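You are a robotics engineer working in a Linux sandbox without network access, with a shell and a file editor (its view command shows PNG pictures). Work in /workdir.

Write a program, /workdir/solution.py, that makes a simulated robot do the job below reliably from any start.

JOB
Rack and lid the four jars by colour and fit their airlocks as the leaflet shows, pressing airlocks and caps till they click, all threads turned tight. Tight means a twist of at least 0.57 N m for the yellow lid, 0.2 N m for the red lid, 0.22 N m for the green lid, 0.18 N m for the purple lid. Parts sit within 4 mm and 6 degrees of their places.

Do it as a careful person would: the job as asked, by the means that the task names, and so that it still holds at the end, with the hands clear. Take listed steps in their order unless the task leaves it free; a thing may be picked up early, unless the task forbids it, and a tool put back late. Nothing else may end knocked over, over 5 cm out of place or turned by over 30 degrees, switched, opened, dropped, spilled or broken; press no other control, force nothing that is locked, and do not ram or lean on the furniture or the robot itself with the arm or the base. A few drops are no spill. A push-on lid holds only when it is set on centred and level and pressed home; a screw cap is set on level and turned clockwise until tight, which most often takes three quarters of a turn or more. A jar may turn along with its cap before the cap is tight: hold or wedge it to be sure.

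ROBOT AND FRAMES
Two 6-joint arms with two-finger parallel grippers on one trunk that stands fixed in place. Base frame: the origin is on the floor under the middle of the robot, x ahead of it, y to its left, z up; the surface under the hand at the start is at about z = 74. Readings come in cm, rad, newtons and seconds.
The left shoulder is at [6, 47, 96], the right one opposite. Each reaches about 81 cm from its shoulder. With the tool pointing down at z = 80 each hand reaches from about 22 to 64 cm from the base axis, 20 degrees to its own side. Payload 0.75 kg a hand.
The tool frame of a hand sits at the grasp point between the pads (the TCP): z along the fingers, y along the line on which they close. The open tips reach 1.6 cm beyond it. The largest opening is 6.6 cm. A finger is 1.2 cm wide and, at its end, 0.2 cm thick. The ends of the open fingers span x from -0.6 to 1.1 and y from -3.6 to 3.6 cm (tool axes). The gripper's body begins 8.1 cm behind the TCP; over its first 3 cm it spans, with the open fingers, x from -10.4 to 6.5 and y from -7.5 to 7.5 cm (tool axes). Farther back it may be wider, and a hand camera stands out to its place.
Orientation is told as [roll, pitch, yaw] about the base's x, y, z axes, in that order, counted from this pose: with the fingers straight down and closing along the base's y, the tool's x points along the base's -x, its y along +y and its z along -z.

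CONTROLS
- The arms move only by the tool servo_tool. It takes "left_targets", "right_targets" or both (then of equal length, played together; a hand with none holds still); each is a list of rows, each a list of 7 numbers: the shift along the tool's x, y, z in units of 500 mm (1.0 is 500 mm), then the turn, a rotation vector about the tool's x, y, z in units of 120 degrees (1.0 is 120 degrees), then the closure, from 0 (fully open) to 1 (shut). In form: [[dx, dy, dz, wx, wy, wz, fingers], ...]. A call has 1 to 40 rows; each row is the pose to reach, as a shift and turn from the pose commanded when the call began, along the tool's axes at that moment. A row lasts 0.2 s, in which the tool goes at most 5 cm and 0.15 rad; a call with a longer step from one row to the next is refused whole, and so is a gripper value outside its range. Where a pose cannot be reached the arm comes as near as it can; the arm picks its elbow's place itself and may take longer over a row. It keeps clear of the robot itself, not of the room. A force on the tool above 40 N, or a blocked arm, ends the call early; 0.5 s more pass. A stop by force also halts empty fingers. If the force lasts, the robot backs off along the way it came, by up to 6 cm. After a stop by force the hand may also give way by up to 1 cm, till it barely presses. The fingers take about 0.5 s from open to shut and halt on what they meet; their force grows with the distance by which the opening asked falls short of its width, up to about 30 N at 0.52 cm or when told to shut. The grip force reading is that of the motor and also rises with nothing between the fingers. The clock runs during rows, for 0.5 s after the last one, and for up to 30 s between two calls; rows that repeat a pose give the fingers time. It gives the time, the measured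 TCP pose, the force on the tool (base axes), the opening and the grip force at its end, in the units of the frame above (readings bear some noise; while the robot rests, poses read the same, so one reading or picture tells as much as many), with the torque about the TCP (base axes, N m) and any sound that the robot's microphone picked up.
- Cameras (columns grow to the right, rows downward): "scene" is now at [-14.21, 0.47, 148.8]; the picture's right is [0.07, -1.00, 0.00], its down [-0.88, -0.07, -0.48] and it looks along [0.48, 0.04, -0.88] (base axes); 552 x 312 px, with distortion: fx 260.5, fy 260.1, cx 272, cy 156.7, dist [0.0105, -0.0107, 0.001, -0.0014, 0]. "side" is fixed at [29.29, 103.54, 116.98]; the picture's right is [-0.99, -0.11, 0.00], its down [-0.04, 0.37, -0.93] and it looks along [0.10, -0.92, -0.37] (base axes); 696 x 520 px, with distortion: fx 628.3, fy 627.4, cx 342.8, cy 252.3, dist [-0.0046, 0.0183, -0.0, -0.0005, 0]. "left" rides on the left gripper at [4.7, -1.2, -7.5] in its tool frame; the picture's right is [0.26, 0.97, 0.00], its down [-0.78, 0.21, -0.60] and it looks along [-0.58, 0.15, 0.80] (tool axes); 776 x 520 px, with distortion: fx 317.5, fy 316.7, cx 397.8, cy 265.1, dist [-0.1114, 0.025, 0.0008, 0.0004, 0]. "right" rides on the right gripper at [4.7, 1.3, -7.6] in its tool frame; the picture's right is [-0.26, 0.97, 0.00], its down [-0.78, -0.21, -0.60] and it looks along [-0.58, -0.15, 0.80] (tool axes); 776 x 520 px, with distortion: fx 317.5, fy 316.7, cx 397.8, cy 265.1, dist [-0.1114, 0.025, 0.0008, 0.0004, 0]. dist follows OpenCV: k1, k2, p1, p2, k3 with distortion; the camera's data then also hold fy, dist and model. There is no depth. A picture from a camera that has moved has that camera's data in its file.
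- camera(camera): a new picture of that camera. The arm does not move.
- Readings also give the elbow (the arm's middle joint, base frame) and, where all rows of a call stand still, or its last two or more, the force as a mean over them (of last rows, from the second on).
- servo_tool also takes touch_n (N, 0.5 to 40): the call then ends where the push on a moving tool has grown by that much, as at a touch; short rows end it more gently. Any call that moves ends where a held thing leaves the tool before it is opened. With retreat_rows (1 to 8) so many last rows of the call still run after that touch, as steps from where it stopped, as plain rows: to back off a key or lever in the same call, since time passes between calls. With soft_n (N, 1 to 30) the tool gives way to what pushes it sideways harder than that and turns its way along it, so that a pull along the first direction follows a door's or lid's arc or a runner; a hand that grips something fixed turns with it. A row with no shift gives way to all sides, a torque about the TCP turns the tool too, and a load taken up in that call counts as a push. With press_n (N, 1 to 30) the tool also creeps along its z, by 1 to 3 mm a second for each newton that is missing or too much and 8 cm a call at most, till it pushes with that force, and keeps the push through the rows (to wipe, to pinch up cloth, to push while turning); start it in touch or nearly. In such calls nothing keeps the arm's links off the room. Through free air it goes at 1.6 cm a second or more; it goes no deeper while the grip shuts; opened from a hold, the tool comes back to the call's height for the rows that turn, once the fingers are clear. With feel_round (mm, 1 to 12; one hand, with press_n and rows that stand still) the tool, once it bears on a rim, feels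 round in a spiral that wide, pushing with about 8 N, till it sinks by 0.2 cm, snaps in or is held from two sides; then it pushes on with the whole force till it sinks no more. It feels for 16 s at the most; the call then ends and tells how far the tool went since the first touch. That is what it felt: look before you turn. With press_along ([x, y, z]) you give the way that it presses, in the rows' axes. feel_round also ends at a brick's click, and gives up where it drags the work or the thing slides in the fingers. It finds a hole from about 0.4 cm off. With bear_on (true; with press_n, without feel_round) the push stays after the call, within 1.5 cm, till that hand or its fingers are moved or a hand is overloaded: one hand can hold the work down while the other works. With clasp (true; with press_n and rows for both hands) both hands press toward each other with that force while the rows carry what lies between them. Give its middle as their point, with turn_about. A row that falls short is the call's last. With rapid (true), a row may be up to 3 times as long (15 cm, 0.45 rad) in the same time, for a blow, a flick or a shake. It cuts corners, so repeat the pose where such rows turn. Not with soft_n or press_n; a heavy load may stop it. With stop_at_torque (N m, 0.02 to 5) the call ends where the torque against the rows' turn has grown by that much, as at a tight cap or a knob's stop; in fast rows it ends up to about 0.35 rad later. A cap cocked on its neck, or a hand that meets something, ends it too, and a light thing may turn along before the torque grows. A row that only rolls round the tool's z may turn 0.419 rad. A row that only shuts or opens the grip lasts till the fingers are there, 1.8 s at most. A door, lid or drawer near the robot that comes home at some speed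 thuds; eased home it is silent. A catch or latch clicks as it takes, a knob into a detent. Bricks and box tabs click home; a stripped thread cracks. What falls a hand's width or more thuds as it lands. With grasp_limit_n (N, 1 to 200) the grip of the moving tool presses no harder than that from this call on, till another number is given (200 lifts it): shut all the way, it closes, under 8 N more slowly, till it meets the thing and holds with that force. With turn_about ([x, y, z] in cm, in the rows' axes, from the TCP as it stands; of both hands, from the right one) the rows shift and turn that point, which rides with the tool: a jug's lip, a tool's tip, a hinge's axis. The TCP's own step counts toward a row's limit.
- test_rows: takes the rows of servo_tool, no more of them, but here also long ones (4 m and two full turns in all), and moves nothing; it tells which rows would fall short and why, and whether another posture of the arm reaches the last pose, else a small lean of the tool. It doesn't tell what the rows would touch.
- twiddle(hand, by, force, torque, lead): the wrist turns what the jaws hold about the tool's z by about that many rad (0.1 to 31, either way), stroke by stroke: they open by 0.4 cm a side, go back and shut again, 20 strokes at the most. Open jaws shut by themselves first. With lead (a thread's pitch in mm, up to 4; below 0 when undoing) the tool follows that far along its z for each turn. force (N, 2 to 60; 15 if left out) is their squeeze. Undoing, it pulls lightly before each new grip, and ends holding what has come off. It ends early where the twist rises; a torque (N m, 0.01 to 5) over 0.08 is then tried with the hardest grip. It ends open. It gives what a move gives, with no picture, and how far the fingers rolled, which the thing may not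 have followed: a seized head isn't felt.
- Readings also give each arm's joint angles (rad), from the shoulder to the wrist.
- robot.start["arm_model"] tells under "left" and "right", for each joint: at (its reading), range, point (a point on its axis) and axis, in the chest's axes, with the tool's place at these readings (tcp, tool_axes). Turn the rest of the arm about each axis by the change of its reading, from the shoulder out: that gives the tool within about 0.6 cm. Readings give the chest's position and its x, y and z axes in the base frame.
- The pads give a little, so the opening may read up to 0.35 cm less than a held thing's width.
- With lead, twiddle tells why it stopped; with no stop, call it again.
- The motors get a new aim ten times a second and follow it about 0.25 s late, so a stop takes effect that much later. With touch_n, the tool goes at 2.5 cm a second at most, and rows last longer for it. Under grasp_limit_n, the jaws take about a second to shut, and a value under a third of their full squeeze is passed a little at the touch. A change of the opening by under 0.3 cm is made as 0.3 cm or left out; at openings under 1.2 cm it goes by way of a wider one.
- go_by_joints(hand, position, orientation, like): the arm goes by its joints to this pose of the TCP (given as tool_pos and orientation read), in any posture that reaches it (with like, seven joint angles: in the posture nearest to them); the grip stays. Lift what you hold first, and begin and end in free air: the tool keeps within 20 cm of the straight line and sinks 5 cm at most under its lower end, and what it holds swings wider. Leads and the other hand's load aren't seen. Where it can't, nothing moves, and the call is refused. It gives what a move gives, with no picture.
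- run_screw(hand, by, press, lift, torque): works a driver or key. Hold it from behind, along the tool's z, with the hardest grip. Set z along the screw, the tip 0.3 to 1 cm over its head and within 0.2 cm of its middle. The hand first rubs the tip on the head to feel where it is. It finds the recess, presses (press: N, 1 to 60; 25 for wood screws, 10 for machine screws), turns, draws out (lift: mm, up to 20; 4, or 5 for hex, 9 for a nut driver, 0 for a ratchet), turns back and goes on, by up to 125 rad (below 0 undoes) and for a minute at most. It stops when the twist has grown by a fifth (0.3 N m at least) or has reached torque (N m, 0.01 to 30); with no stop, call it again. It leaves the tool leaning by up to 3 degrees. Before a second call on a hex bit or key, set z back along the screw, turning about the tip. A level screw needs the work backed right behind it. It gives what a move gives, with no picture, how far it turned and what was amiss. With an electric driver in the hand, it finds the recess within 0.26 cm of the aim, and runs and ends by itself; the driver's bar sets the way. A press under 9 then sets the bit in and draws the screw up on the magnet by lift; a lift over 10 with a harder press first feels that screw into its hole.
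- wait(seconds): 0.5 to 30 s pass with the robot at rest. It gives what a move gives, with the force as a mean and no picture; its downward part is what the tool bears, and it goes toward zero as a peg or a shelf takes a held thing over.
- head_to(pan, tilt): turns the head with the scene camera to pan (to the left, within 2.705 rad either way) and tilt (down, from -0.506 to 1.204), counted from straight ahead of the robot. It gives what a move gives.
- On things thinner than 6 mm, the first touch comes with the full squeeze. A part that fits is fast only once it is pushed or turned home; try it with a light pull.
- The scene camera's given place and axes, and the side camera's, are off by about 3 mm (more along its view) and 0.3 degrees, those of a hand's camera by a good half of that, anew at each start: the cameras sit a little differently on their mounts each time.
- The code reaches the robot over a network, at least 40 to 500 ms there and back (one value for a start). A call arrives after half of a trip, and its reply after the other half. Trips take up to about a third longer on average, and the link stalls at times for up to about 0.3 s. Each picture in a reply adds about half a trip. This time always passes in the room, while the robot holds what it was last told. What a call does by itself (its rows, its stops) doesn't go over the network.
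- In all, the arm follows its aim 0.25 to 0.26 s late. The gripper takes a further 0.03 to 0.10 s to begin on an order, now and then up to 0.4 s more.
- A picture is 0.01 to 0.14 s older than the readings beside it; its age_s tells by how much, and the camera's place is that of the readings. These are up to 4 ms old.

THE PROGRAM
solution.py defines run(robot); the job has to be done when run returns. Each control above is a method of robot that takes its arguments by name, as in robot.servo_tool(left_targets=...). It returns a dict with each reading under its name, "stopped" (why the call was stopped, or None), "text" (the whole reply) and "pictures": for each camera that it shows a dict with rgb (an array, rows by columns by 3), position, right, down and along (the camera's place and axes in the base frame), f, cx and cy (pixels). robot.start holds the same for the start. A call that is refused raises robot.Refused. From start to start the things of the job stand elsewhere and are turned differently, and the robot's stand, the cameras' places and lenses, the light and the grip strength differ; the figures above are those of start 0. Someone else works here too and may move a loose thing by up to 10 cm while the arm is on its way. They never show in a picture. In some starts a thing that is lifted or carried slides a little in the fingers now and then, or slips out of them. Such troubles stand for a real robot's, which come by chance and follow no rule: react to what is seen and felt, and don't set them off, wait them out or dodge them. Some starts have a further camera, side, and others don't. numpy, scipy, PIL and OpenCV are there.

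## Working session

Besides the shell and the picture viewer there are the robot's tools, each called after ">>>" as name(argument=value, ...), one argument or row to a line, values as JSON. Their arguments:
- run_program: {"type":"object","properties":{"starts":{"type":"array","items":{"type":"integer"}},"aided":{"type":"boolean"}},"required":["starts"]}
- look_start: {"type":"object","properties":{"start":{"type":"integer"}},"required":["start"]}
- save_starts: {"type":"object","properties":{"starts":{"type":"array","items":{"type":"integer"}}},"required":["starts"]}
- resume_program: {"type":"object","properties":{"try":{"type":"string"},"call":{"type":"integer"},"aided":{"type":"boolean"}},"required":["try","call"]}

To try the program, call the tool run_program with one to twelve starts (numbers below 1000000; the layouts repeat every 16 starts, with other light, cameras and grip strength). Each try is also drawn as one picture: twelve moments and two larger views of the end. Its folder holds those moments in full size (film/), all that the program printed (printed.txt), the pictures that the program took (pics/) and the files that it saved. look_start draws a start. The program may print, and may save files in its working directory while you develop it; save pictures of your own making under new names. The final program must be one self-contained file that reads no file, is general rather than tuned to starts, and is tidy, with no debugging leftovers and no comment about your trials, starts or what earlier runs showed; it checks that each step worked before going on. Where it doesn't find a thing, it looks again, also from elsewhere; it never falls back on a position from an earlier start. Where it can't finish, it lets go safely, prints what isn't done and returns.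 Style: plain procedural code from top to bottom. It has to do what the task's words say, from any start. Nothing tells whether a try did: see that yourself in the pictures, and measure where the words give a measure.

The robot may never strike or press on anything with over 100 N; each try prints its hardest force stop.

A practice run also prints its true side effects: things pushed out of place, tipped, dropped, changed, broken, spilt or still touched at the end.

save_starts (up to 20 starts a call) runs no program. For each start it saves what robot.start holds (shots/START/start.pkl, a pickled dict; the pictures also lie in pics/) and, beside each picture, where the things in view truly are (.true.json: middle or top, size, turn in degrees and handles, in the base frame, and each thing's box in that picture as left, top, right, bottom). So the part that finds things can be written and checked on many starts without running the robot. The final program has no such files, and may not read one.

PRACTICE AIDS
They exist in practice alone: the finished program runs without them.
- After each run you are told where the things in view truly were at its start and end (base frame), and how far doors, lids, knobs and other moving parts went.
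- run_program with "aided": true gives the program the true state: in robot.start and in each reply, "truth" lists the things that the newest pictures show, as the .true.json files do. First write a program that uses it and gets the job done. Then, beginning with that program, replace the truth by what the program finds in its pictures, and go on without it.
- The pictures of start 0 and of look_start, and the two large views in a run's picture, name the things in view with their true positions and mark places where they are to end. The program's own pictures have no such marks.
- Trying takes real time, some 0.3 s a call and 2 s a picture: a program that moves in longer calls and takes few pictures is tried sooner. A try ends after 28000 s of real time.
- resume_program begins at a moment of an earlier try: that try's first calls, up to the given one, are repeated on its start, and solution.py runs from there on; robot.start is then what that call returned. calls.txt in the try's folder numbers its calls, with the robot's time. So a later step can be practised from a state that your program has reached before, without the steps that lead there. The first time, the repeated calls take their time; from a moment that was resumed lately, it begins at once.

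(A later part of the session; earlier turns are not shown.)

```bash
        if not sits_in(view, lid, neck, 0.85) and not sits_in(view, lid, neck, 1.2):
            lid["fitted"] = False
            set_thing(lid, lid["pose"], spread(0.3, 0.3, 0.1, 0.1))
            return
        middle = lid["pose"][:3, 3]
        tool = upright_tool(hand, middle, start)
        go_straight(hand, tool, 4)
        settle(hand, tool, 0.1, 2)
        if not shut_on(hand, lid):
            go_straight(hand, shifted(tool, 4 * UP))
            return
        ARM[hand]["bound"] = True
        go_straight(hand, tool, 2, 3, 8)
        roll_about(hand, tool, middle, by, 10)
        twist = 0.0
        if by < 4:
            go_straight(hand, ARM[hand]["tool"], 2, 3, 26)
            twists = [roll_about(hand, ARM[hand]["tool"], middle, 0.15, 26) * twist_felt(hand) for _ in range(3)]
            twist = np.median(twists)
            go_straight(hand, ARM[hand]["tool"], 2, 3, 2)
            if 0.12 < twist < wanted:
                twist = tighten_with_both_hands(hand, jar, lid)
        if not lid["known"]:
            return
        go_straight(hand, ARM[hand]["tool"], 2, 3, 2)
        let_go(hand, lid, jar["name"])
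        if twist >= wanted:
            go_to_see(hand, lid["pose"][:3, 3], 16, 45)
            lid["tight"] = sits_in(look(hand), lid, neck, 1.35)
            if lid["tight"]:
                return


# ---------------------------------------------------------------- sliding the rack

def working_pose():
    """Where the rack should stand so that a hand can reach straight down on each jar."""
    rack, outline = THINGS["rack"]["pose"], surface_points("rack")
    options = []
    for x in np.arange(31.0, max(rack[0, 3], 31.5)):
        for y in rack[1, 3] + np.arange(-2.0, 2.1):
            frame = pose([x, y, rack[2, 3]], turn(-90 * DEG * UP))
            sockets = to_outer(frame, [[along, SOCKET_Y, 0] for along in SOCKET_X.values()])
            reach = np.min([norm((sockets - SHOULDER[hand])[:, :2]) for hand in HANDS], 0).max()
            sweep = np.array([to_outer(nudged(rack, share * step_between(rack, frame)), outline) for share in (0.3, 0.65, 1)])
            room = min(room_around(sweep, 0, ("rack",)).min(), table_margin(sweep).min())
            options.append((max(reach, 51) + 0.1 * y - 0.05 * x - 5 * min(room, 1.5), frame))
    return min(options, key=lambda option: option[0])[1]


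def slide_rack(goal, spots, way):
    """Slides the rack with both hands' shut fingertips, which bear on these spots of it, toward its y or back."""
    rack, balls, holds = THINGS["rack"], hand_balls(0.7), {}
    leans = np.array([pointing(heading, tilt) for heading in np.arange(24) * 15 * DEG for tilt in np.arange(-30, 41, 10) * DEG])
    for hand, spot in spots.items():
        tips = np.array([pose(spot, rack["pose"][:3, :3].T @ lean) @ pose([-0.3, 0, -1.2]) for lean in leans])
        before = rack["pose"] @ pose([0, -1.5 * way, 0]) @ tips
        cost = posture_cost(hand, before) + posture_cost(hand, pose(4 * UP) @ before) + posture_cost(hand, goal @ tips)
        cost += 20 * tips[:, 2, 2] - 12 * sum(np.minimum(clearance(tools, balls, ("rack",)), 1.0)
                                             for tools in (before, pose(4 * UP) @ before, rack["pose"] @ tips))
        holds[hand] = tips[np.argmin(cost)]
        ARM[hand]["closure"] = 0.9
        if not (np.isfinite(cost.min()) and travel(hand, shifted(before[np.argmin(cost)], 4 * UP))):
            return
        look(hand)
    clear, lifted = pose([0, -1.5 * way, 0]), pose([0, -1.5 * way, 5])
    for frames, speed in (((rack["pose"] @ clear,), 5), ((rack["pose"], goal), 4), ((goal @ clear, goal @ lifted), 6)):
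        paths = {hand: [] for hand in holds}
        starts = {hand: ARM[hand]["tool"] for hand in holds}
        for frame in frames:
            steps = {hand: step_between(starts[hand], frame @ holds[hand]) for hand in holds}
            count = int(max(norm(step[:3]) for step in steps.values()) / (0.2 * speed)) + 1
            for hand, step in steps.items():
                paths[hand] += [goal_angles(hand, nudged(starts[hand], step * (i + 1) / count)) for i in range(count)]
                starts[hand] = frame @ holds[hand]
        follow(paths)
    set_thing(rack, goal, spread(0.8, 0.02, 0.001, 0.05))
    for hand in holds:
        ARM[hand]["closure"] = 0.0
    find_carrier(overview(), rack, goal[1, 3] + np.arange(-8, 8, 0.8))
    look_at(to_outer(rack["pose"], [-13, 0, 2]))


def is_near(frame, goal, within):
    step = step_between(frame, goal)
    return abs(step[0]) + 13.5 * abs(step[5]) < within and abs(step[1]) < 3.5


def draw_rack_near():
    """Hooks into the end holes and pulls the empty rack into both arms' reach."""
    for _ in range(3):
        goal = working_pose()
        if not is_near(THINGS["rack"]["pose"], goal, 1.6):
            slide_rack(goal, {"left": [-13.5, -1.75, 1.0], "right": [13.5, -1.75, 1.0]}, -1)


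def push_rack_back(home):
    for _ in range(3):
        if not is_near(THINGS["rack"]["pose"], home, 3.5) and THINGS["rack"]["pose"][0, 3] < home[0, 3] - 2:
            slide_rack(home, {"left": [-16, -5.5, 0.8], "right": [16, -5.5, 0.8]}, 1)


# ---------------------------------------------------------------- the job

def assemble():
    if not survey():
        print("Not done: the rack was not found.")
        return
    home = THINGS["rack"]["pose"]
    draw_rack_near()
    for _ in range(3):
        fit_all("jar")
        for _ in range(3):
            fit_all("lid")
            for colour in COLOURS:
                if next_step(colour) == "turn":
                    screw_tight(colour)
        for kind in ("airlock", "float", "cap"):
            fit_all(kind)
    push_rack_back(home)
    for colour in COLOURS:
        if next_step(colour):
            print(f"Not done: the {colour} jar, from its step '{next_step(colour)}' on.")


def run(robot):
    begin(robot)
    assemble()
    for hand in HANDS:
        park(hand)
E
cat > src/x_dev.py <<'E'


import os, pickle, time, types, traceback
np.set_printoptions(precision=2, suppress=True, linewidth=190)
DEV = {"calls": 0, "depth": 0, "t0": time.time(), "out": None}
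def note(*a): print("%4d %4.0f" % (DEV["calls"], ROBOT.get("reading", {}).get("t", 0)) + " " * DEV["depth"], *a, file=DEV["out"], flush=True)
def slim(r):
    return dict(r, pictures={c: dict(p, rgb=cv2.imencode(".jpg", p["rgb"], [cv2.IMWRITE_JPEG_QUALITY, 97, cv2.IMWRITE_JPEG_SAMPLING_FACTOR, cv2.IMWRITE_JPEG_SAMPLING_FACTOR_444])[1]) for c, p in r.get("pictures", {}).items()})
def state(cov=False): return dict(THINGS=THINGS, ARM=ARM, TABLE=TABLE, FURNITURE=FURNITURE, BELIEF=dict(errors=BELIEF["errors"], cov=BELIEF["cov"] if cov else np.diag(BELIEF["cov"]).copy()))
def record(*a): pickle.dump((DEV["calls"],) + a, DEV["log"]); DEV["log"].flush()
def logged(robot):
    def wrap(name):
        def call(**kw):
            r = getattr(robot, name)(**kw); DEV["calls"] += 1; record(name, kw, slim(r))
            if "truth" in r: DEV["truth"] = r["truth"]
            x = [l for l in r.get("text", "").split("\n") if "heard" in l]
            if r.get("stopped") or x: note("!!", r.get("stopped"), x, [r.get(h + "_ft_force") for h in HANDS])
            return r
        return call
    return types.SimpleNamespace(start=robot.start, Refused=robot.Refused, **{n: wrap(n) for n in ("servo_tool", "camera", "head_to", "wait")})
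def vec(v): return "(" + ",".join("%.2f" % x for x in v) + ")"
def tilt_of(f): return np.arccos(np.clip(f[2, 2], -1, 1)) / DEG
def tell(t):
    s = "%s%s t%.0f m%.2f s%.2f" % (t["name"], vec(t["pose"][:3, 3]), tilt_of(t["pose"]), t["match"], t["share"])
    T = DEV.get("truth", [])
    if T and THINGS["rack"]["known"]:
        off = THINGS["rack"]["pose"][:3, 3] - T[0]["centre"]
        c = [(norm(t["pose"][:3, 3] - off - x["centre"]), i) for i, x in enumerate(T) if x["name"].endswith(t["kind"]) and x["name"].startswith(t["colour"])]
        if c and min(c)[0] < 3: x = T[min(c)[1]]; s += " err%s T%d" % (vec(t["pose"][:3, 3] - off - x["centre"]), x["tilt"])
    return s
def short(a):
    if isinstance(a, dict):
        if "kind" in a: return tell(a)
        if "hold" in a: return "grasp %s g%d sl%.0f c%.1f o%.1f" % (a["hand"], a["index"][1], SLANTS[a["index"][2]] / DEG, a["cost"], a["opening"])
        if "pose" in a: return "@%s%s t%.0f" % (a.get("on"), vec(a["pose"][:3, 3]), tilt_of(a["pose"]))
        return ""
    if isinstance(a, np.ndarray): return vec(a[:3, 3]) if a.shape == (4, 4) else vec(a) if a.shape == (3,) else ""
    if isinstance(a, tuple): return " ".join(map(short, a))
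    if isinstance(a, list): return ""
    return "%.2f" % a if isinstance(a, float) else str(a)
def trace(name, before=True, after=True, save=False):
    f = globals()[name]
    def g(*a, **k):
        if save: record("checkpoint", name, state(True))
        if before: note(">" + name, short(a))
        focus = DEV.get("focus"); DEV["focus"] = next((x for x in a if isinstance(x, dict) and "kind" in x), focus); DEV["depth"] += 1
        try: r = f(*a, **k)
        finally: DEV["depth"] -= 1; DEV["focus"] = focus
        if after is True or (after == "fail" and not r): note("<" + name, "" if before else short(a), "=", short(r))
        return r
    globals()[name] = g
for n in ("fit_all", "screw_tight", "bring", "slide_rack"): trace(n, after=False, save=True)
for n in ("survey", "search", "put", "enter", "tighten_with_both_hands", "set_aside"): trace(n)
for n in ("pick", "press_home", "sits_in", "float_is_in", "twist_felt", "lose", "accept_sighting", "best_place", "best_grasp"): trace(n, before=False)
for n in ("travel", "go_to_see", "follow", "holds_still"): trace(n, before=False, after="fail")
_look, _run, _shut, _refit = look, run, shut_on, refit
def look(hand, roughly=False):
    v = _look(hand, roughly); record("look", {k: v[k] for k in ("frame", "camera")}, state()); t = DEV.get("focus")
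    note("look", hand[0], tell(t) if t else "", "rack m%.2f" % THINGS["rack"]["match"], *(["in" + vec(t["local"][:3, 3])] if t and t["on"] in HANDS else []))
    return v
def shut_on(hand, thing):
    r = _shut(hand, thing); note("shut", r, ARM[hand]["opening"], ROBOT["reading"][hand + "_finger_force"]); return r
def refit(view, thing):
    m, p = thing["match"], thing["pose"]; _refit(view, thing)
    if thing["match"] != m: note("refit m%.2f" % m, vec(thing["pose"][:3, 3] - p[:3, 3]), tell(thing))
def restore(robot, path, call):
    f = open(path, "rb")
    while True:
        r = pickle.load(f)
        if r[0] == call and r[1] == "checkpoint": break
    s = r[3]; THINGS.update(s["THINGS"]); ARM.update(s["ARM"]); TABLE.update(s["TABLE"]); FURNITURE[:] = s["FURNITURE"]; BELIEF.update(s["BELIEF"]); DEV["calls"] = call
    ROBOT.update(robot=robot, heard=""); take_reading(robot.wait(seconds=0.5))
def run(robot):
    DEV.update(out=open("out.txt", "w"), log=open("log.pkl", "wb")); record("start", {}, slim(robot.start))
    try: globals().get("experiment", _run)(logged(robot))
    except Exception: note(traceback.format_exc()); print(traceback.format_exc()[-300:])
    note("END", [next_step(c) for c in COLOURS], "real %.0f cpu %.0f" % (time.time() - DEV["t0"], time.process_time()))
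    for t in known_things(): note("  ", tell(t), t["on"])
E
./exp.sh; python3 -c "import solution"; df -h /workdir | tail -1; du -sh runs; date
```

```text
/dev/vda        252G  2.6G   79G   4% /
1.1G	runs
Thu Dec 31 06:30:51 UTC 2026
```

>>> run_program(
  starts=[0,3],
  aided=true,
)

```text
start 0: the program ran to its end; ended at 10 s after 4 calls; force stops 0; side effects: none; picture: runs/012_start0/film.png
truly, at the start (base frame, cm): jar rack middle [41.4, 13.1, 75.8], turned -85.0 degrees; yellow banded jar middle [48.4, 37.2, 80.5], turned -90.0 degrees; blue float middle [42.7, -20.2, 76.7], turned 79.0 degrees; red banded jar middle [49.5, 55.4, 80.5], turned -96.0 degrees; blue float middle [37.7, -18.7, 76.7], turned -24.0 degrees; green banded jar middle [39.6, 52.8, 80.5], turned -90.0 degrees; blue float middle [27.3, -10.5, 76.7], turned 173.0 degrees; purple banded jar middle [48.4, 45.0, 80.5], turned -90.0 degrees; blue float middle [42.5, -29.2, 76.7], turned -116.0 degrees; yellow lid middle [30.8, 45.0, 75.9], turned -90.0 degrees; clear airlock middle [48.1, -12.3, 79.8], turned -90.0 degrees; white dust cap middle [34.1, -12.3, 75.6], turned -90.0 degrees; red lid middle [39.6, 37.2, 75.9], turned -90.0 degrees; clear airlock middle [61.0, -22.1, 75.6], turned 172.0 degrees; white dust cap middle [29.6, -18.1, 75.6], turned -90.0 degrees; green lid middle [30.8, 37.2, 75.9], turned -90.0 degrees
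truly, at the end (base frame, cm): jar rack middle [41.4, 13.1, 75.8], turned -85.0 degrees; yellow banded jar middle [48.4, 37.2, 80.5], turned -90.0 degrees; blue float middle [42.7, -20.2, 76.7], turned 79.0 degrees; red banded jar middle [49.5, 55.4, 80.5], turned -96.0 degrees; blue float middle [37.7, -18.7, 76.7], turned -24.0 degrees; green banded jar middle [39.6, 52.8, 80.5], turned -90.0 degrees; blue float middle [27.3, -10.5, 76.7], turned 173.0 degrees; purple banded jar middle [48.4, 45.0, 80.5], turned -90.0 degrees; blue float middle [42.5, -29.2, 76.7], turned -116.0 degrees; yellow lid middle [30.8, 45.0, 75.9], turned -90.0 degrees; clear airlock middle [48.1, -12.3, 79.8], turned -90.0 degrees; white dust cap middle [34.1, -12.3, 75.6], turned -90.0 degrees; red lid middle [39.6, 37.2, 75.9], turned -90.0 degrees; clear airlock middle [61.0, -22.1, 75.6], turned 172.0 degrees; white dust cap middle [29.6, -18.1, 75.6], turned -90.0 degrees; green lid middle [30.8, 37.2, 75.9], turned -90.0 degrees
ore, slopes @ step, width)
  File "solution.py", line 470, in agreement
    return score * np.exp(-0.5 * ((offset - moved[..., None]) / width) ** 2)
                                  ~~~~~~~~~~~~~~~~~~~~~~~~~~~~^~~~~~~
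ValueError: operands could not be broadcast together with shapes (245,3) (245,)

start 3: the program ran to its end; ended at 8 s after 4 calls; force stops 0; side effects: none; picture: runs/012_start3/film.png
truly, at the start (base frame, cm): jar rack middle [47.4, 2.8, 75.8], turned -87.0 degrees; yellow banded jar middle [53.0, 27.4, 80.5], turned -92.0 degrees; blue float middle [48.6, -34.9, 76.7], turned -92.0 degrees; red banded jar middle [61.4, 45.0, 79.5], turned 164.0 degrees; blue float middle [39.0, -27.5, 76.7], turned 158.0 degrees; green banded jar middle [43.8, 44.1, 80.5], turned -140.0 degrees; blue float middle [46.8, -24.1, 76.7], turned 39.0 degrees; purple banded jar middle [53.2, 35.2, 80.5], turned -92.0 degrees; blue float middle [52.6, -45.1, 75.1], turned -179.0 degrees; yellow lid middle [34.1, 35.6, 75.9], turned -101.0 degrees; clear airlock middle [53.1, -22.3, 79.8], turned -90.0 degrees; white dust cap middle [39.1, -22.3, 75.6], turned -90.0 degrees; red lid middle [44.0, 33.1, 75.9], turned 70.0 degrees; clear airlock middle [53.1, -28.1, 79.8], turned -90.0 degrees; white dust cap middle [30.9, -25.4, 75.3], turned 47.0 degrees; green lid middle [35.4, 28.0, 75.9], turned -92.0 degrees
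truly, at the end (base frame, cm): jar rack middle [47.4, 2.8, 75.8], turned -87.0 degrees; yellow banded jar middle [53.0, 27.4, 80.5], turned -92.0 degrees; blue float middle [48.6, -34.9, 76.7], turned -92.0 degrees; red banded jar middle [61.4, 45.0, 79.5], turned 164.0 degrees; blue float middle [39.0, -27.5, 76.7], turned 158.0 degrees; green banded jar middle [43.8, 44.1, 80.5], turned -140.0 degrees; blue float middle [46.8, -24.1, 76.7], turned 39.0 degrees; purple banded jar middle [53.2, 35.2, 80.5], turned -92.0 degrees; blue float middle [52.6, -45.1, 75.1], turned -179.0 degrees; yellow lid middle [34.1, 35.6, 75.9], turned -101.0 degrees; clear airlock middle [53.1, -22.3, 79.8], turned -90.0 degrees; white dust cap middle [39.1, -22.3, 75.6], turned -90.0 degrees; red lid middle [44.0, 33.1, 75.9], turned 70.0 degrees; clear airlock middle [53.1, -28.1, 79.8], turned -90.0 degrees; white dust cap middle [30.9, -25.4, 75.3], turned 47.0 degrees; green lid middle [35.4, 28.0, 75.9], turned -92.0 degrees
ore, slopes @ step, width)
  File "solution.py", line 470, in agreement
    return score * np.exp(-0.5 * ((offset - moved[..., None]) / width) ** 2)
                                  ~~~~~~~~~~~~~~~~~~~~~~~~~~~~^~~~~~~
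ValueError: operands could not be broadcast together with shapes (245,3) (245,)
```

```bash
cd /workdir && wc -l src/*.py && cat src/a_*.py src/b_*.py
```

```text
   150 src/a_basics.py
    98 src/b_shapes.py
   244 src/c_vision.py
   234 src/d_world.py
   289 src/e_find.py
   132 src/f_motion.py
   123 src/g_space.py
   135 src/h_look.py
   142 src/i_plan.py
   465 src/j_job.py
    37 src/k.py
    78 src/x_dev.py
  2127 total
"""Racks four jars by colour, screws their lids on and fits airlocks, floats and dust caps.

Lengths are in cm, angles in rad. A pose is a 4 x 4 matrix in the base frame.
"""
import cv2
import numpy as np

UP = np.array([0.0, 0.0, 1.0])
DEG = np.pi / 180
HANDS = ("left", "right")
OTHER = {"left": "right", "right": "left"}
COLOURS = ("yellow", "red", "green", "purple")
TABLE_Z = 74.0


# ---------------------------------------------------------------- geometry

def unit(v):
    v = np.asarray(v, float)
    return v / (np.linalg.norm(v, axis=-1, keepdims=True) + 1e-12)


def norm(v):
    return np.linalg.norm(v, axis=-1)


def turn(vector):
    return cv2.Rodrigues(np.asarray(vector, float))[0]


def turn_vector(rotation):
    sine = np.array([rotation[2, 1] - rotation[1, 2], rotation[0, 2] - rotation[2, 0],
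                     rotation[1, 0] - rotation[0, 1]]) / 2
    cosine = (np.trace(rotation) - 1) / 2
    if cosine < -0.99:
        return cv2.Rodrigues(np.ascontiguousarray(rotation))[0].ravel()
    return unit(sine) * np.arctan2(norm(sine), cosine)


def angle_between(a, b):
    return np.arctan2(norm(np.cross(a, b)), np.dot(a, b))


def turn_onto(a, b):
    """The shortest rotation that takes direction a to direction b."""
    axis = np.cross(a, b)
    if norm(axis) < 1e-6:
        axis = np.cross(a, [0.6, 0.8, 0.01])
    return turn(unit(axis) * angle_between(a, b))


def pose(position, rotation=None):
    result = np.eye(4)
    result[:3, 3] = position
    if rotation is not None:
        result[:3, :3] = rotation
    return result


def inverse(frame):
    return pose(-frame[:3, :3].T @ frame[:3, 3], frame[:3, :3].T)


def to_outer(frame, points):
    return np.asarray(points) @ frame[:3, :3].T + frame[:3, 3]


def to_inner(frame, points):
    return (np.asarray(points) - frame[:3, 3]) @ frame[:3, :3]


def shifted(frame, shift):
    return pose(frame[:3, 3] + shift, frame[:3, :3])


def nudged(frame, step):
    """The frame after a shift step[:3] and a turn step[3:] about its own origin."""
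    return pose(frame[:3, 3] + step[:3], turn(step[3:]) @ frame[:3, :3])


def step_between(a, b):
    return np.r_[b[:3, 3] - a[:3, 3], turn_vector(b[:3, :3] @ a[:3, :3].T)]


def turned_about(frame, point, vector):
    rotation = turn(vector)
    return pose(point + rotation @ (frame[:3, 3] - point), rotation @ frame[:3, :3])


def ramp(value, low, high):
    return np.clip((value - low) / (high - low), 0, 1)


# ---------------------------------------------------------------- the arms' kinematics

TOOL_DOWN = np.diag([-1.0, 1.0, -1.0])
SHOULDER = {"left": np.array([6.0, 47.0, 96.0]), "right": np.array([6.0, -47.0, 96.0])}
JOINT_SIGN = {"left": np.array([-1, 1, 1, -1, 1, -1]), "right": np.ones(6)}
JOINT_AXIS = (2, 1, 1, 2, 1, 2)
LINKS = np.array([[0, 0, 0], [5.95, 0, 30], [0, 0, 20], [0, 0, 10], [0, 0, 10.48], [0, 0, 9.5]])
JOINT_LOW = np.array([-3.054, -1.815, 0.035, -3.054, -1.833, -3.054])
JOINT_HIGH = np.array([3.054, 1.222, 3.107, 3.054, 2.199, 3.054])


def arm_chain(hand, angles):
    """The tool's pose, and a point on and the direction of each joint's axis."""
    point, rotation, points, axes = SHOULDER[hand], np.eye(3), [], []
    for angle, axis, link in zip(angles, JOINT_AXIS, LINKS):
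        points.append(point)
        axes.append(rotation[:, axis])
        rotation = rotation @ turn(np.eye(3)[axis] * angle)
        point = point + rotation @ link
    return pose(point, rotation), np.array(points), np.array(axes)


def tool_at(hand, angles):
    return arm_chain(hand, angles)[0]


def jacobian(hand, angles):
    tool, points, axes = arm_chain(hand, angles)
    return np.r_[np.cross(axes, tool[:3, 3] - points).T, axes.T]


def angles_for(hand, tools):
    """Joint angles (elbow up, wrist bent down) for one or many tool poses; nan where out of reach."""
    upper, fore, bend = np.hypot(5.95, 30), 30.0, np.arctan2(5.95, 30)
    wrist = tools[..., :3, 3] - 19.98 * tools[..., :3, 2] - SHOULDER[hand]
    cosine = (norm(wrist) ** 2 - upper ** 2 - fore ** 2) / (2 * upper * fore)
    elbow = np.arccos(np.where(abs(cosine) <= 1, cosine, np.nan))
    waist = np.arctan2(wrist[..., 1], wrist[..., 0])
    lift = (np.arctan2(norm(wrist[..., :2]), wrist[..., 2])
            - np.arctan2(fore * np.sin(elbow), upper + fore * cosine))
    pitch = lift + elbow
    out = np.stack([np.cos(waist), np.sin(waist), 0 * waist], -1)
    forearm = np.stack([out * np.cos(pitch)[..., None] - UP * np.sin(pitch)[..., None], np.cross(UP, out),
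                        out * np.sin(pitch)[..., None] + UP * np.cos(pitch)[..., None]], -2)
    m = forearm @ tools[..., :3, :3]
    return np.stack([waist, lift - bend, elbow + bend, np.arctan2(m[..., 1, 2], m[..., 0, 2]),
                     np.arccos(np.clip(m[..., 2, 2], -1, 1)), np.arctan2(m[..., 2, 1], -m[..., 2, 0])], -1)


def read_pose(reading, hand):
    roll, pitch, yaw = reading[hand + "_orientation"]
    rotation = turn([0, 0, yaw]) @ turn([0, pitch, 0]) @ turn([roll, 0, 0]) @ TOOL_DOWN
    return pose(reading[hand + "_tool_pos"], rotation)


def read_angles(reading, hand):
    return np.array(reading[hand + "_joint angles"])[[0, 1, 3, 4, 5, 6]] * JOINT_SIGN[hand]


# ---------------------------------------------------------------- what the things look like
# A shape has its origin in its middle and its z along its axis. An edge point is a row of
# position, tangent, the normals of the two faces that meet there, the direction out of the
# marked region, the cue when it is an outline, the cue when both faces show, and its own number.

CUES = ("none", "own", "crease", "darker", "brighter", "line", "pale line", "greyer", "hole", "top") + COLOURS
CUE = {name: number for number, name in enumerate(CUES)}
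SOCKET_X = dict(zip(COLOURS, (-13.5, -4.5, 4.5, 13.5)))
SOCKET_Y = 0.6


def edge_rows(points, tangents, face_a, face_b, outward, outline, inner):
    columns = np.broadcast_arrays(points, tangents, face_a, face_b, outward)
    return np.hstack([*columns, np.tile([CUE[outline], CUE[inner]], (len(points), 1))])


def ring(radius, z, face_a, face_b, outward, outline, inner, count=36, x=0.0, y=0.0):
    """A circular edge; faces and outward are given as (radial, axial)."""
    angle = np.arange(count) * 2 * np.pi / count
    radial = np.c_[np.cos(angle), np.sin(angle), 0 * angle]
    a, b, out = (radial * v[0] + UP * v[1] for v in (face_a, face_b, outward))
    return edge_rows(radial * radius + [x, y, z], np.cross(UP, radial), a, b, out, outline, inner)


def straight(start, end, face_a, face_b, outward, outline, inner, spacing):
    count = max(2, int(norm(end - start) / spacing))
    points = start + np.outer((np.arange(count) + 1) / (count + 1), end - start)
    return edge_rows(points, unit(end - start), face_a, face_b, outward, outline, inner)


def rectangle_sides(middle, half_x, half_y):
    for out in np.array([[1.0, 0, 0], [0, 1, 0], [-1, 0, 0], [0, -1, 0]]):
        centre, along = middle + out * [half_x, half_y, 0], np.cross(UP, out) * [half_x, half_y, 0]
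        yield centre - along, centre + along, out


def wooden_top(middle, half_x, half_y):
    return [straight(a, b, UP, out, out - UP, "darker", "brighter", 1.2)
            for a, b, out in rectangle_sides(np.array(middle), half_x, half_y)]


def drum_edges(radius, low, high):
    return [ring(radius, high - 0.05, (0, 1), (1, 0), (1, -1), "own", "crease"),
            ring(radius, low, (0, -1), (1, 0), (1, 1), "own", "none")]


def rack_edges():
    edges = wooden_top([0, 0, 1.8], 18, 5)
    for colour, x in SOCKET_X.items():
        edges.append(ring(2.95, 1.8, (0, 1), (0, 1), (1, 0), "none", "darker", 24, x, SOCKET_Y))
        edges += [straight(a, b, UP, UP, out, "none", colour, 0.7)
                  for a, b, out in rectangle_sides(np.array([x, -3.82, 1.82]), 2.6, 0.87)]
    return edges


def shape(edges, flanks=(), drums=(), boxes=()):
    """flanks: (radius, z, radius, z, cue); drums: (radius, low, high); boxes: (middle, half sizes)."""
    rows = np.vstack([np.c_[edge, np.full(len(edge), number)] for number, edge in enumerate(edges)])
    radius = max([drum[0] for drum in drums] + [norm(box[1][:2]) for box in boxes])
    half = max([drum[2] for drum in drums] + [box[1][2] for box in boxes[:1]])
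    return {"edges": rows, "flanks": flanks, "drums": drums, "boxes": boxes, "radius": radius, "half": half}


SHAPES = {
    "rack": shape(rack_edges(), boxes=[([0, 0, 0], [18, 5, 1.8])]),
    "board": shape(wooden_top([0, 0, 0.5], 11.7, 12.9), boxes=[([0, 0, 0], [11.7, 12.9, 0.5])]),
    "holder": shape(wooden_top([0, 0, 0.5], 11.7, 12.9)
                    + [ring(0.5, 3.5, (0, 1), (0, 1), (1, 0), "none", "darker", 8, x, 8.5) for x in (-8.7, -2.9, 2.9, 8.7)],
                    boxes=[([0, 0, 0], [11.7, 12.9, 0.5]), ([0, 8.5, 2], [11.05, 1.7, 1.5])]),
    "jar": shape([ring(2.81, 1.88, (1, 0), (1, 0), (0, 1), "none", "own", 48),
                  ring(2.81, -0.3, (1, 0), (1, 0), (0, -1), "none", "own", 48),
                  ring(2.08, 5.48, (0, 0), (0, 0), (1, 0), "none", "line")],
                 flanks=[(2.81, -0.2, 2.81, 1.8, "own")], drums=[(2.8, -5.5, 3.4), (2.3, 3.4, 5.5)]),
    "lid": shape(drum_edges(2.585, -0.95, 0.65)
                 + [ring(1.04, 0.95, (0, 1), (1, 0), (1, 0), "hole", "none", 24),
                    ring(1.04, 0.7, (0, 1), (1, 0), (1, -1), "none", "hole", 24)],
                 flanks=[(2.58, -0.85, 2.58, 0.55, "own")], drums=[(2.6, -0.95, 0.65), (1.0, 0.65, 0.95)]),
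    "airlock": shape([ring(1.58, 1.7, (1, 0), (1, 0), (0, 1), "none", "line", 48),
                      ring(1.58, 4.5, (0, 1), (1, 0), (1, -1), "greyer", "none"),
                      ring(1.51, 4.55, (0, 1), (0, 1), (1, 0), "none", "pale line"),
                      ring(0.35, -4.5, (0, -1), (1, 0), (1, 1), "greyer", "none", 12)],
                     flanks=[(1.53, -0.6, 1.53, 4.3, "greyer"), (0.85, -1.9, 1.6, -0.85, "greyer"),
                             (0.35, -4.4, 0.47, -2.0, "greyer")],
                     drums=[(1.6, -0.9, 4.5), (1.0, -1.8, -0.9), (0.4, -4.5, -1.8)]),
    "float": shape(drum_edges(1.06, -1.7, 1.7), flanks=[(1.05, -1.6, 1.05, 1.6, "own")], drums=[(1.1, -1.7, 1.7)]),
    "cap": shape([ring(1.88, 0.55, (0, 1), (0, 1), (1, 0), "top", "top", 48)], drums=[(1.9, -0.6, 0.6)]),
}
SEE_THROUGH = ("jar", "airlock")
COLOUR_MIDDLE = {"jar": 0.8, "lid": 0.0, "airlock": 1.1, "float": 0.0, "cap": 0.0}
SURE_MATCH = {"rack": 0.5, "board": 0.4, "holder": 0.4, "jar": 0.52, "lid": 0.62, "airlock": 0.5, "float": 0.55, "cap": 0.78}

# One finger as two convex pieces: x, distance outward from its tip's inner face, z.
FINGER = (np.array([[0.85, 0, 1.9], [-0.2, 0, 1.8], [0.85, 0.25, 1.9], [-2.1, 0.65, -5.2], [2.0, 0.5, -3.6],
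                    [2.0, 2.3, -3.6], [-2.1, 3.0, -5.2]]),
          np.array([[2.0, 0.5, -3.6], [2.0, 2.3, -3.6], [2.65, 0.65, -4.7], [2.65, 3.0, -4.7], [2.6, 3.2, -5.6],
                    [1.9, 3.4, -7.3], [1.9, 0.75, -7.3], [-2.1, 0.65, -5.2], [-2.1, 0.75, -7.3]]))
```

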